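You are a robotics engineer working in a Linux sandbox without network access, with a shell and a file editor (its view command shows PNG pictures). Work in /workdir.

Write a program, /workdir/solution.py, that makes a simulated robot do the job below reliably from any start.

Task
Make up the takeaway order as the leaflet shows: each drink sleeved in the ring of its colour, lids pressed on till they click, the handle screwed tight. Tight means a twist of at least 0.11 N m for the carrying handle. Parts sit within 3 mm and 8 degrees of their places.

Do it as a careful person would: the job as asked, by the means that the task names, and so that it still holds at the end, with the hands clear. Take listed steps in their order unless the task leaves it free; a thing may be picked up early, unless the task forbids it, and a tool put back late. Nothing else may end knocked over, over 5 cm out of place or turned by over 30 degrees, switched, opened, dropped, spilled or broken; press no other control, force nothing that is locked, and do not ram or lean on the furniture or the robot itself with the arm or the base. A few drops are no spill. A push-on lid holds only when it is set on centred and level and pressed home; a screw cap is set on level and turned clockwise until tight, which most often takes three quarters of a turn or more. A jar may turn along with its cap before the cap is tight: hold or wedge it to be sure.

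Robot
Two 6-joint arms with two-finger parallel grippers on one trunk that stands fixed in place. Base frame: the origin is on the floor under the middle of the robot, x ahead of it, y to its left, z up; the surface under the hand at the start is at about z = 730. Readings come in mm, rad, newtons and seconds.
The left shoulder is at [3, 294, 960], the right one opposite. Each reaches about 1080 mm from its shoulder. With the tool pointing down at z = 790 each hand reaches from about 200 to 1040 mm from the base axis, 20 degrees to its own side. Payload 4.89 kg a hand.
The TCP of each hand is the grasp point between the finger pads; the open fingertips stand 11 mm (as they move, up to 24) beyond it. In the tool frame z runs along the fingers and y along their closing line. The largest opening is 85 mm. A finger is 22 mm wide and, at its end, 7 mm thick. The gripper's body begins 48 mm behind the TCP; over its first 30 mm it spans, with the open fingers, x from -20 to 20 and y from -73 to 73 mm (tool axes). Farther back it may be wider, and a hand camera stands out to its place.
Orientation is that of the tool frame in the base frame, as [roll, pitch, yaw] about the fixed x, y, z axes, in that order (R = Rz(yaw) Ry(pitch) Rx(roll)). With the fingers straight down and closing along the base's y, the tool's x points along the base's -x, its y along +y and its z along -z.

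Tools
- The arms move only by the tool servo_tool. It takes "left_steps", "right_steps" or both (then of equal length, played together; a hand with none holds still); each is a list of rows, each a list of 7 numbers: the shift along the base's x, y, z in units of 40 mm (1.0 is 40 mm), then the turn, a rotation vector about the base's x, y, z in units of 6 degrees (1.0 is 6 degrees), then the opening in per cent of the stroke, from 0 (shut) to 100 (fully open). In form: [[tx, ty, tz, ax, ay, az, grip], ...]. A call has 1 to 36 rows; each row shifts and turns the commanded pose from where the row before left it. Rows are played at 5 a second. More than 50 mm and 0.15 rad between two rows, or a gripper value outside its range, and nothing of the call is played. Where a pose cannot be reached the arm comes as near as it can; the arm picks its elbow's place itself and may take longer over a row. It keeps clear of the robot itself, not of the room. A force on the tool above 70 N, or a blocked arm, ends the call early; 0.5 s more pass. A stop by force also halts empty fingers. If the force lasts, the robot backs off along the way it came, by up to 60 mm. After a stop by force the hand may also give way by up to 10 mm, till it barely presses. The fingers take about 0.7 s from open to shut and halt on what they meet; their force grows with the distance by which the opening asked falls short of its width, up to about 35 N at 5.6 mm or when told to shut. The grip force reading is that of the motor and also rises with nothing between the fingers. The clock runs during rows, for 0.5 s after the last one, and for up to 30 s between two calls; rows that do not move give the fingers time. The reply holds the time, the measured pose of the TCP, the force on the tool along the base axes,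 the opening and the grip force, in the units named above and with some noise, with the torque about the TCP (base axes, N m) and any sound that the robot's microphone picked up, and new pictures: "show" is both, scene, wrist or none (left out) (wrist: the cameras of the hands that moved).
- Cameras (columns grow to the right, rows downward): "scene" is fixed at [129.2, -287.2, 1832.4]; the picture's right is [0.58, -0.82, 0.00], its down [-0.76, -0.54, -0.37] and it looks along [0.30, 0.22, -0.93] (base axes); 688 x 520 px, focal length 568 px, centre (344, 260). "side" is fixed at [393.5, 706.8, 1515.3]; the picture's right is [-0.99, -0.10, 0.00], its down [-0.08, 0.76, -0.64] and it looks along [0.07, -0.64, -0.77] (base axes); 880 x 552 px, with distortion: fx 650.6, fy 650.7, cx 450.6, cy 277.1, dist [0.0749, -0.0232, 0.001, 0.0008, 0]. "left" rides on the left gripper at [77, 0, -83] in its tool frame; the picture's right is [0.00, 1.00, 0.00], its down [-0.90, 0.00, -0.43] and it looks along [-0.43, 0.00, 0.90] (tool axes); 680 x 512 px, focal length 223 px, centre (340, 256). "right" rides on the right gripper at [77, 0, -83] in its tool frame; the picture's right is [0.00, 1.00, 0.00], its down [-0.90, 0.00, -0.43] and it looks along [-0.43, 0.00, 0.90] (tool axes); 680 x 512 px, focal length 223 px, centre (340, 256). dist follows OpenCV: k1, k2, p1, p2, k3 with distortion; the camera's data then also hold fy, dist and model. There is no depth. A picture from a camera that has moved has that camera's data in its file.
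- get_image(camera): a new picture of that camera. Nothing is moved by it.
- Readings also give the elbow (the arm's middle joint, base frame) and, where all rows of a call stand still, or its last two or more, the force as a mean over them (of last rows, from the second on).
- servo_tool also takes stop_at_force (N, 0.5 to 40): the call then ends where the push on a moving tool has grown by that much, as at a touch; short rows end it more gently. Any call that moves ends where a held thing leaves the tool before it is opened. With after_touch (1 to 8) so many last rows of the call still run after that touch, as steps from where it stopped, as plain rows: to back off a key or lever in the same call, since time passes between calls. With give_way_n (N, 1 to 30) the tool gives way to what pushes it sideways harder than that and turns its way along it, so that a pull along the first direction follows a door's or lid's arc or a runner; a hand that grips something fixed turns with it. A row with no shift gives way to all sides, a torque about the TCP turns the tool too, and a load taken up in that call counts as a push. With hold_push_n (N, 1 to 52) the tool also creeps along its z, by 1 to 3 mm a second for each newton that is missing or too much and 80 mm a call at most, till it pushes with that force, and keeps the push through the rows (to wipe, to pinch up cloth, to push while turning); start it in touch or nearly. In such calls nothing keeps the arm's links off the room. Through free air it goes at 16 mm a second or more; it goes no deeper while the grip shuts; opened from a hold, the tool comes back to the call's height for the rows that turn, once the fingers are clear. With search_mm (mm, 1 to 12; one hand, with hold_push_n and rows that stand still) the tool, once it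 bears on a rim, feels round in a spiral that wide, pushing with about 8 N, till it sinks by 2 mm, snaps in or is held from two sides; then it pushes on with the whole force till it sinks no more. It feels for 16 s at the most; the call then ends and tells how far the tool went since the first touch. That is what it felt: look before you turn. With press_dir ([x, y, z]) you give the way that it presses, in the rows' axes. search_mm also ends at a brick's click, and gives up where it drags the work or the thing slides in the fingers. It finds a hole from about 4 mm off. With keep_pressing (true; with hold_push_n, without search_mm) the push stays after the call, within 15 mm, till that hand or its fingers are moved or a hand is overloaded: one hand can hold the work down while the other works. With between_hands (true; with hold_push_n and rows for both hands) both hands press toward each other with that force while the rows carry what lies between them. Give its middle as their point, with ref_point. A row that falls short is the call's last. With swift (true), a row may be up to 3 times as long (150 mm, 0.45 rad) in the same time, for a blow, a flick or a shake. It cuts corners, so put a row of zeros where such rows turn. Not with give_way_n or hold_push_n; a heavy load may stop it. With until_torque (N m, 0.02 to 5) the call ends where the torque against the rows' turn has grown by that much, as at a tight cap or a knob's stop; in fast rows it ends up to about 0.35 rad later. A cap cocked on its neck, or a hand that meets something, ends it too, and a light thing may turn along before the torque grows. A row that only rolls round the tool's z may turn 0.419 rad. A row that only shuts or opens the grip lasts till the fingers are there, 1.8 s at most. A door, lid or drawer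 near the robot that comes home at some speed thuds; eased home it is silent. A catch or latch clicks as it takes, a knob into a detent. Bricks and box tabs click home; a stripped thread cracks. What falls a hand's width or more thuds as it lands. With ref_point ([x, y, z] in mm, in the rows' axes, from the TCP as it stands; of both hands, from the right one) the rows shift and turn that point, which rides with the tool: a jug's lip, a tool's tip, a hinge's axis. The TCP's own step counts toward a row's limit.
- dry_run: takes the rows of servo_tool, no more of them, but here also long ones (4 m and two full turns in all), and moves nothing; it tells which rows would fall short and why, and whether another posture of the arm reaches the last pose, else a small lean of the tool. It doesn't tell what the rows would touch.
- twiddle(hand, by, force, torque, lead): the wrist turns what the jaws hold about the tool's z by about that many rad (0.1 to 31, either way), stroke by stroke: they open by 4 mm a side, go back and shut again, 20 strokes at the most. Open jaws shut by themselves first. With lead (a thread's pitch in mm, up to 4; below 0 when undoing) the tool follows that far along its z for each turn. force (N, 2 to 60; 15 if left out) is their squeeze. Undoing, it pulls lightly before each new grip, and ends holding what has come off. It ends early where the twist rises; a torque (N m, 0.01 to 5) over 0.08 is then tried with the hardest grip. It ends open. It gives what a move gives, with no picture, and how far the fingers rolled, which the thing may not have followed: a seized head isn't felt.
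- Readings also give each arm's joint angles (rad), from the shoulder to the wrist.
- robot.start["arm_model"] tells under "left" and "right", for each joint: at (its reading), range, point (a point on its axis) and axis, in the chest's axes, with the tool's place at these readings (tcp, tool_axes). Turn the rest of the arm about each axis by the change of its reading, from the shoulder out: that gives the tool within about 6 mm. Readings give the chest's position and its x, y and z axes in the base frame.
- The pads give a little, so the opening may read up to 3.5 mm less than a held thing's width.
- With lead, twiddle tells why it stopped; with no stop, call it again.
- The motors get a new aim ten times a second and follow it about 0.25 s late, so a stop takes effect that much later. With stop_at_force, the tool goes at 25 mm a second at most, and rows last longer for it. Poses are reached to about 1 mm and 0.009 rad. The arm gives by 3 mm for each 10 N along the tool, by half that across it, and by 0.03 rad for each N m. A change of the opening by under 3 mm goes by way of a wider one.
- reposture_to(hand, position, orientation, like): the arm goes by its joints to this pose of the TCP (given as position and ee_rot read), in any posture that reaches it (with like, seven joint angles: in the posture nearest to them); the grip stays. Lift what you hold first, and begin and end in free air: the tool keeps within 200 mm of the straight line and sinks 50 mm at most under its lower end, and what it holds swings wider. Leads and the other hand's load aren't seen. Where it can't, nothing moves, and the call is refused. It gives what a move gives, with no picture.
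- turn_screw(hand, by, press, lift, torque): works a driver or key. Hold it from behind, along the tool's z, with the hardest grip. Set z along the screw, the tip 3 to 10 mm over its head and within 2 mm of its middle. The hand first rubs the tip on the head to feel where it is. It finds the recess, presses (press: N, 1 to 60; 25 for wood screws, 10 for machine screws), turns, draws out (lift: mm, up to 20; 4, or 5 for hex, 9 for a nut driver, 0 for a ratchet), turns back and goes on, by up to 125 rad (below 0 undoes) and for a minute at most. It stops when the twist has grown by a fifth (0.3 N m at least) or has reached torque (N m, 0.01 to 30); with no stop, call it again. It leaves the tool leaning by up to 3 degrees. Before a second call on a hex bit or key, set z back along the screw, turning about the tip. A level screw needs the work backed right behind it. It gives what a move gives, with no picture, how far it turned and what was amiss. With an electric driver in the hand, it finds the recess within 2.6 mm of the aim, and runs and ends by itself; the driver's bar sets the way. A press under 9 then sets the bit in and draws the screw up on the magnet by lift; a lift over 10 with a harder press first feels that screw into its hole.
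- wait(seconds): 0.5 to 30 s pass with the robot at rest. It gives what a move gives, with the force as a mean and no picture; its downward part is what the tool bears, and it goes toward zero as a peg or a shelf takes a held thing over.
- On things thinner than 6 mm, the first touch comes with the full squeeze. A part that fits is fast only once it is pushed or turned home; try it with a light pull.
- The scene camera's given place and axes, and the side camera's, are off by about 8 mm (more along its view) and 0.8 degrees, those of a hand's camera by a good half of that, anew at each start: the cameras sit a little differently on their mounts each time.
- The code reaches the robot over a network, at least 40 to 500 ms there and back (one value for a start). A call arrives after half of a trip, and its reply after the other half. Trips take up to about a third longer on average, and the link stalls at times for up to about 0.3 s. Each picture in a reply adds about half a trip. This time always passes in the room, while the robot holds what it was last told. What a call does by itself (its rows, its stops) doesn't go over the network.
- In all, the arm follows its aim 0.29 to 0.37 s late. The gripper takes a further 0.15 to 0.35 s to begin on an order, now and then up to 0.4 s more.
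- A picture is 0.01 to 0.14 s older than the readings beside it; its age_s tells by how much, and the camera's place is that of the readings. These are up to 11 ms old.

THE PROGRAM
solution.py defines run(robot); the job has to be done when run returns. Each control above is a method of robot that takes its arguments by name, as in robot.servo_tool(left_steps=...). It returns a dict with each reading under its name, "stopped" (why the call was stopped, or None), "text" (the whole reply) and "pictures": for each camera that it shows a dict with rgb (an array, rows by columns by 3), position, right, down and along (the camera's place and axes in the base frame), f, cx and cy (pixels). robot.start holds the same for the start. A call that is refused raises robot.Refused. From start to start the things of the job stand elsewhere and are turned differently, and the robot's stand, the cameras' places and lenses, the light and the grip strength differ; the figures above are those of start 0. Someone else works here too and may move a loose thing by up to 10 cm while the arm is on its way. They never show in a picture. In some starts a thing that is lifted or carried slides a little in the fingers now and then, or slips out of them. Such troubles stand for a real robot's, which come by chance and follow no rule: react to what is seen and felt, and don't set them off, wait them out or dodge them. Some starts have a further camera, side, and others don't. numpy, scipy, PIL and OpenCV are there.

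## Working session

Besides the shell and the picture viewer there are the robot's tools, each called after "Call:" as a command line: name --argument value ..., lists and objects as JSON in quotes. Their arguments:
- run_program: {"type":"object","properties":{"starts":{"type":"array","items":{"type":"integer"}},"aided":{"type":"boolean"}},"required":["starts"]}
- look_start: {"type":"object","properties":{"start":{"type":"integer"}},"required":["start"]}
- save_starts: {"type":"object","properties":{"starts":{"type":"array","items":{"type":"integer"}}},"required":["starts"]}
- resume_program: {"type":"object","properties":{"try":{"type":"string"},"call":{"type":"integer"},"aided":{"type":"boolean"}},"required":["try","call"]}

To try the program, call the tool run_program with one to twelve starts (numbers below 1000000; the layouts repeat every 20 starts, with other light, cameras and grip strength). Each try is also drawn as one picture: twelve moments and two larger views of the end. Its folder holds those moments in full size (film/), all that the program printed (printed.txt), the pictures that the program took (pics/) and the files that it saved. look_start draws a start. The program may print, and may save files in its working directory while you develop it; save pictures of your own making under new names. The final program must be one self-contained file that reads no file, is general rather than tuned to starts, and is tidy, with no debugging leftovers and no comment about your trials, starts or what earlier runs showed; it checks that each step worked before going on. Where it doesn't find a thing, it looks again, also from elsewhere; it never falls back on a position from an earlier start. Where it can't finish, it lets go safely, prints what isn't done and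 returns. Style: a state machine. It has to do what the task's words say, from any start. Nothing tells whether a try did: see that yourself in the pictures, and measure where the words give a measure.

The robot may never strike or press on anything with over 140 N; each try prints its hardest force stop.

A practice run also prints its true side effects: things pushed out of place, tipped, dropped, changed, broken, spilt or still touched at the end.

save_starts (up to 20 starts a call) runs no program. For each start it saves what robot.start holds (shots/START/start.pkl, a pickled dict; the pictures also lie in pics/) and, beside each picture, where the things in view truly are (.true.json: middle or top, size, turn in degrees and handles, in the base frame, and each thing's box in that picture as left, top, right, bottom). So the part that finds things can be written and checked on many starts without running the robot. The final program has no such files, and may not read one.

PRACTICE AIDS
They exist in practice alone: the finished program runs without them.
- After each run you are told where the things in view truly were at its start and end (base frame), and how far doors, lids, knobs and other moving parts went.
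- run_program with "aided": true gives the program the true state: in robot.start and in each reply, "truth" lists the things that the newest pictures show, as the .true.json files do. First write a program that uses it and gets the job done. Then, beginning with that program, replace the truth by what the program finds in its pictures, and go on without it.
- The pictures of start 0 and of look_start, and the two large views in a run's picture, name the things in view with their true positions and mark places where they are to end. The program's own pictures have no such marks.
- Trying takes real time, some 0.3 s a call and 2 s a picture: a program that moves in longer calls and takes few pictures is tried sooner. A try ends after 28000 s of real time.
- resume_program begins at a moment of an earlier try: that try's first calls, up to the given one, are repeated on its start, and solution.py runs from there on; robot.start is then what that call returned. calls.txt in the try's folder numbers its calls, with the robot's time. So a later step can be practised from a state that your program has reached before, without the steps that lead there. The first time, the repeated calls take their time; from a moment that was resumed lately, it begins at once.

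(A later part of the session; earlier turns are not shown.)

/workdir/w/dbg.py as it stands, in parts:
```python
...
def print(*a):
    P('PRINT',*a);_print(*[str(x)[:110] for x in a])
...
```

View /workdir/w/end_032.png

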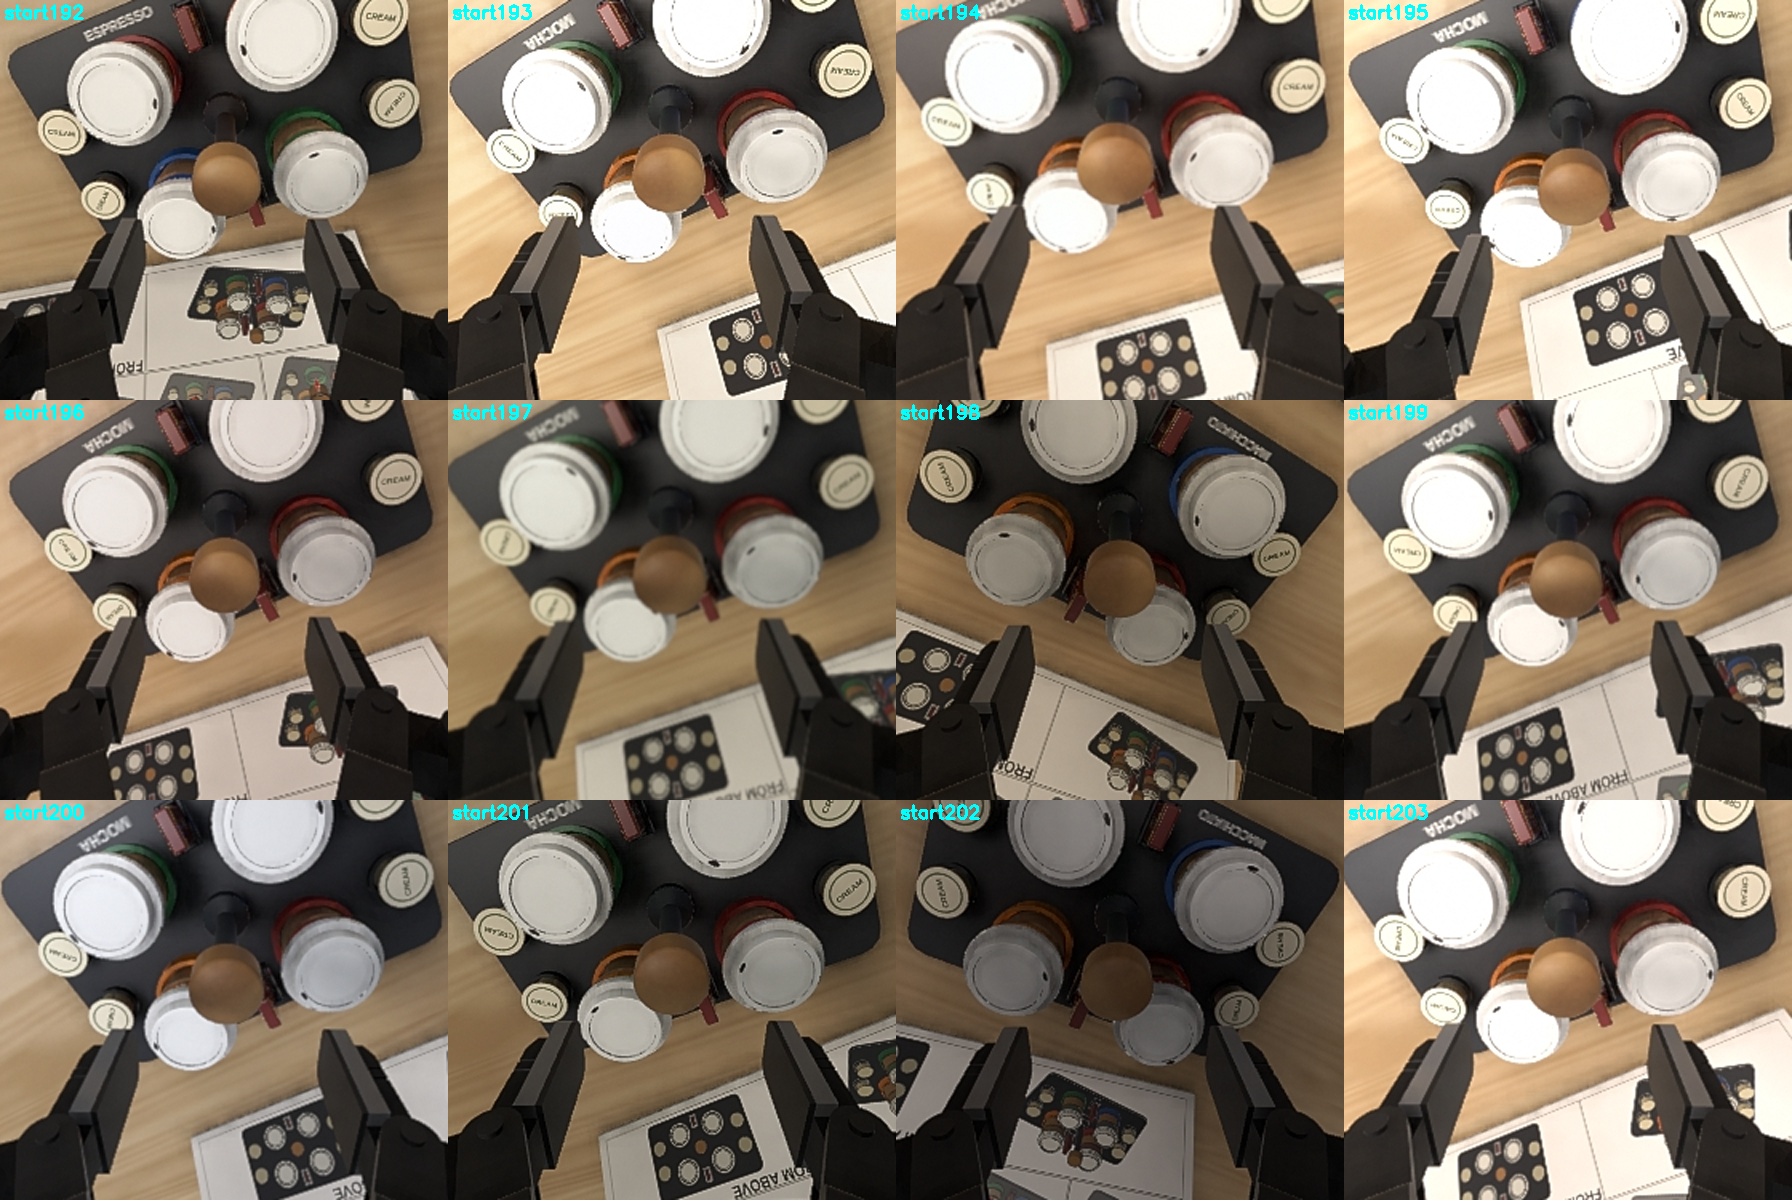

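```bash
cd /workdir; python - <<'E'
import numpy as np
# carrier x y yaw | espresso decaf macchiato mocha | sleeves | pots | biscuits   (true end places as reported)
T={
192:"746 124 97|705 67 692 170 801 79 788 182|801 79 692 170 788 181 705 67|764 250 792 8 701 243 728 -1|677 117 816 132",
193:"595 -20 -91|644 32 642 -73 548 32 546 -71|548 32 643 -73 644 31 547 -71|628 101 627 -143 565 102 562 -142|665 -20 526 -19",
194:"586 78 -90|635 131 633 26 539 131 538 27|635 131 537 27 539 131 633 25|618 200 553 -43 555 200 617 -44|517 78 656 78",
195:"627 20 -93|678 70 671 -35 582 75 576 -30|678 70 672 -35 582 75 576 -29|666 141 588 -100 602 144 653 -104|697 16 557 24",
196:"566 -2 -91|616 49 614 -55 518 50 518 -54|616 49 613 -55 518 50 518 -54|600 119 596 -125 535 121 532 -123|637 -3 497 -1",
197:"694 -20 -90|742 32 741 -73 647 32 645 -72|742 32 742 -72 647 32 646 -72|663 102 725 -141 727 103 662 -142|764 -21 624 -20",
198:"743 78 -92|793 127 788 25 696 131 693 28|793 128 693 28 696 131 789 24|780 199 706 -44 715 200 770 -45|812 76 673 80",
199:"645 -19 -90|693 33 694 -70 597 34 598 -70|597 34 694 -71 693 33 598 -71|613 103 678 -140 677 103 614 -140|715 -19 575 -19",
200:"608 -57 -93|658 -8 653 -111 562 -2 556 -107|659 -8 557 -106 563 -2 653 -111|647 64 633 -181 583 67 570 -177|539 -53 678 -62",
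201:"661 23 -91|709 74 708 -30 613 76 613 -28|709 74 612 -27 613 76 708 -30|695 145 691 -99 631 146 626 -98|731 23 592 24",
202:"744 66 -88|790 121 795 16 694 117 698 13|790 121 698 13 694 117 794 16|708 186 717 -57 770 190 781 -53|815 70 674 63",
203:"556 34 -93|606 83 601 -20 511 88 506 -15|511 87 601 -20 606 83 506 -15|530 158 583 -90 593 154 519 -87|485 37 626 30"}
rings=np.array([(-52,48),(52,48),(-52,-48),(52,-48)]);wells=np.array([(122,-32),(122,32),(-122,-32),(-122,32)]);slots=np.array([(0,70),(0,-70)])
for s,t in T.items():
    c,*g=[np.array(x.split(),float) for x in t.split('|')];a=np.radians(c[2]);R=np.array([[np.cos(a),-np.sin(a)],[np.sin(a),np.cos(a)]])
    g=[(x.reshape(-1,2)-c[:2])@R for x in g]
    d=[np.linalg.norm(g[0]-rings,axis=1).max()]+[np.linalg.norm(x[:,None]-b,axis=2).min(0).max() for x,b in zip(g[1:],(rings,wells,slots))]
    print(s,'cups %.1f sleeves %.1f pots %.1f biscuits %.1f'%tuple(d))
E
cmp solution.py runs/032_start203/solution.py && echo same
```

```text
192 cups 1.3 sleeves 1.3 pots 2.4 biscuits 1.6
193 cups 0.9 sleeves 0.9 pots 2.2 biscuits 1.2
194 cups 1.4 sleeves 1.4 pots 1.4 biscuits 1.0
195 cups 1.3 sleeves 0.7 pots 1.1 biscuits 0.3
196 cups 1.2 sleeves 1.2 pots 1.2 biscuits 1.0
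197 cups 1.4 sleeves 1.0 pots 1.4 biscuits 1.0
198 cups 1.3 sleeves 1.1 pots 1.4 biscuits 1.1
199 cups 1.4 sleeves 1.0 pots 1.4 biscuits 0.0
200 cups 1.5 sleeves 0.6 pots 1.1 biscuits 1.3
201 cups 0.9 sleeves 1.2 pots 1.0 biscuits 1.2
202 cups 1.4 sleeves 1.4 pots 2.0 biscuits 1.9
203 cups 0.8 sleeves 1.5 pots 1.6 biscuits 1.3
same
```

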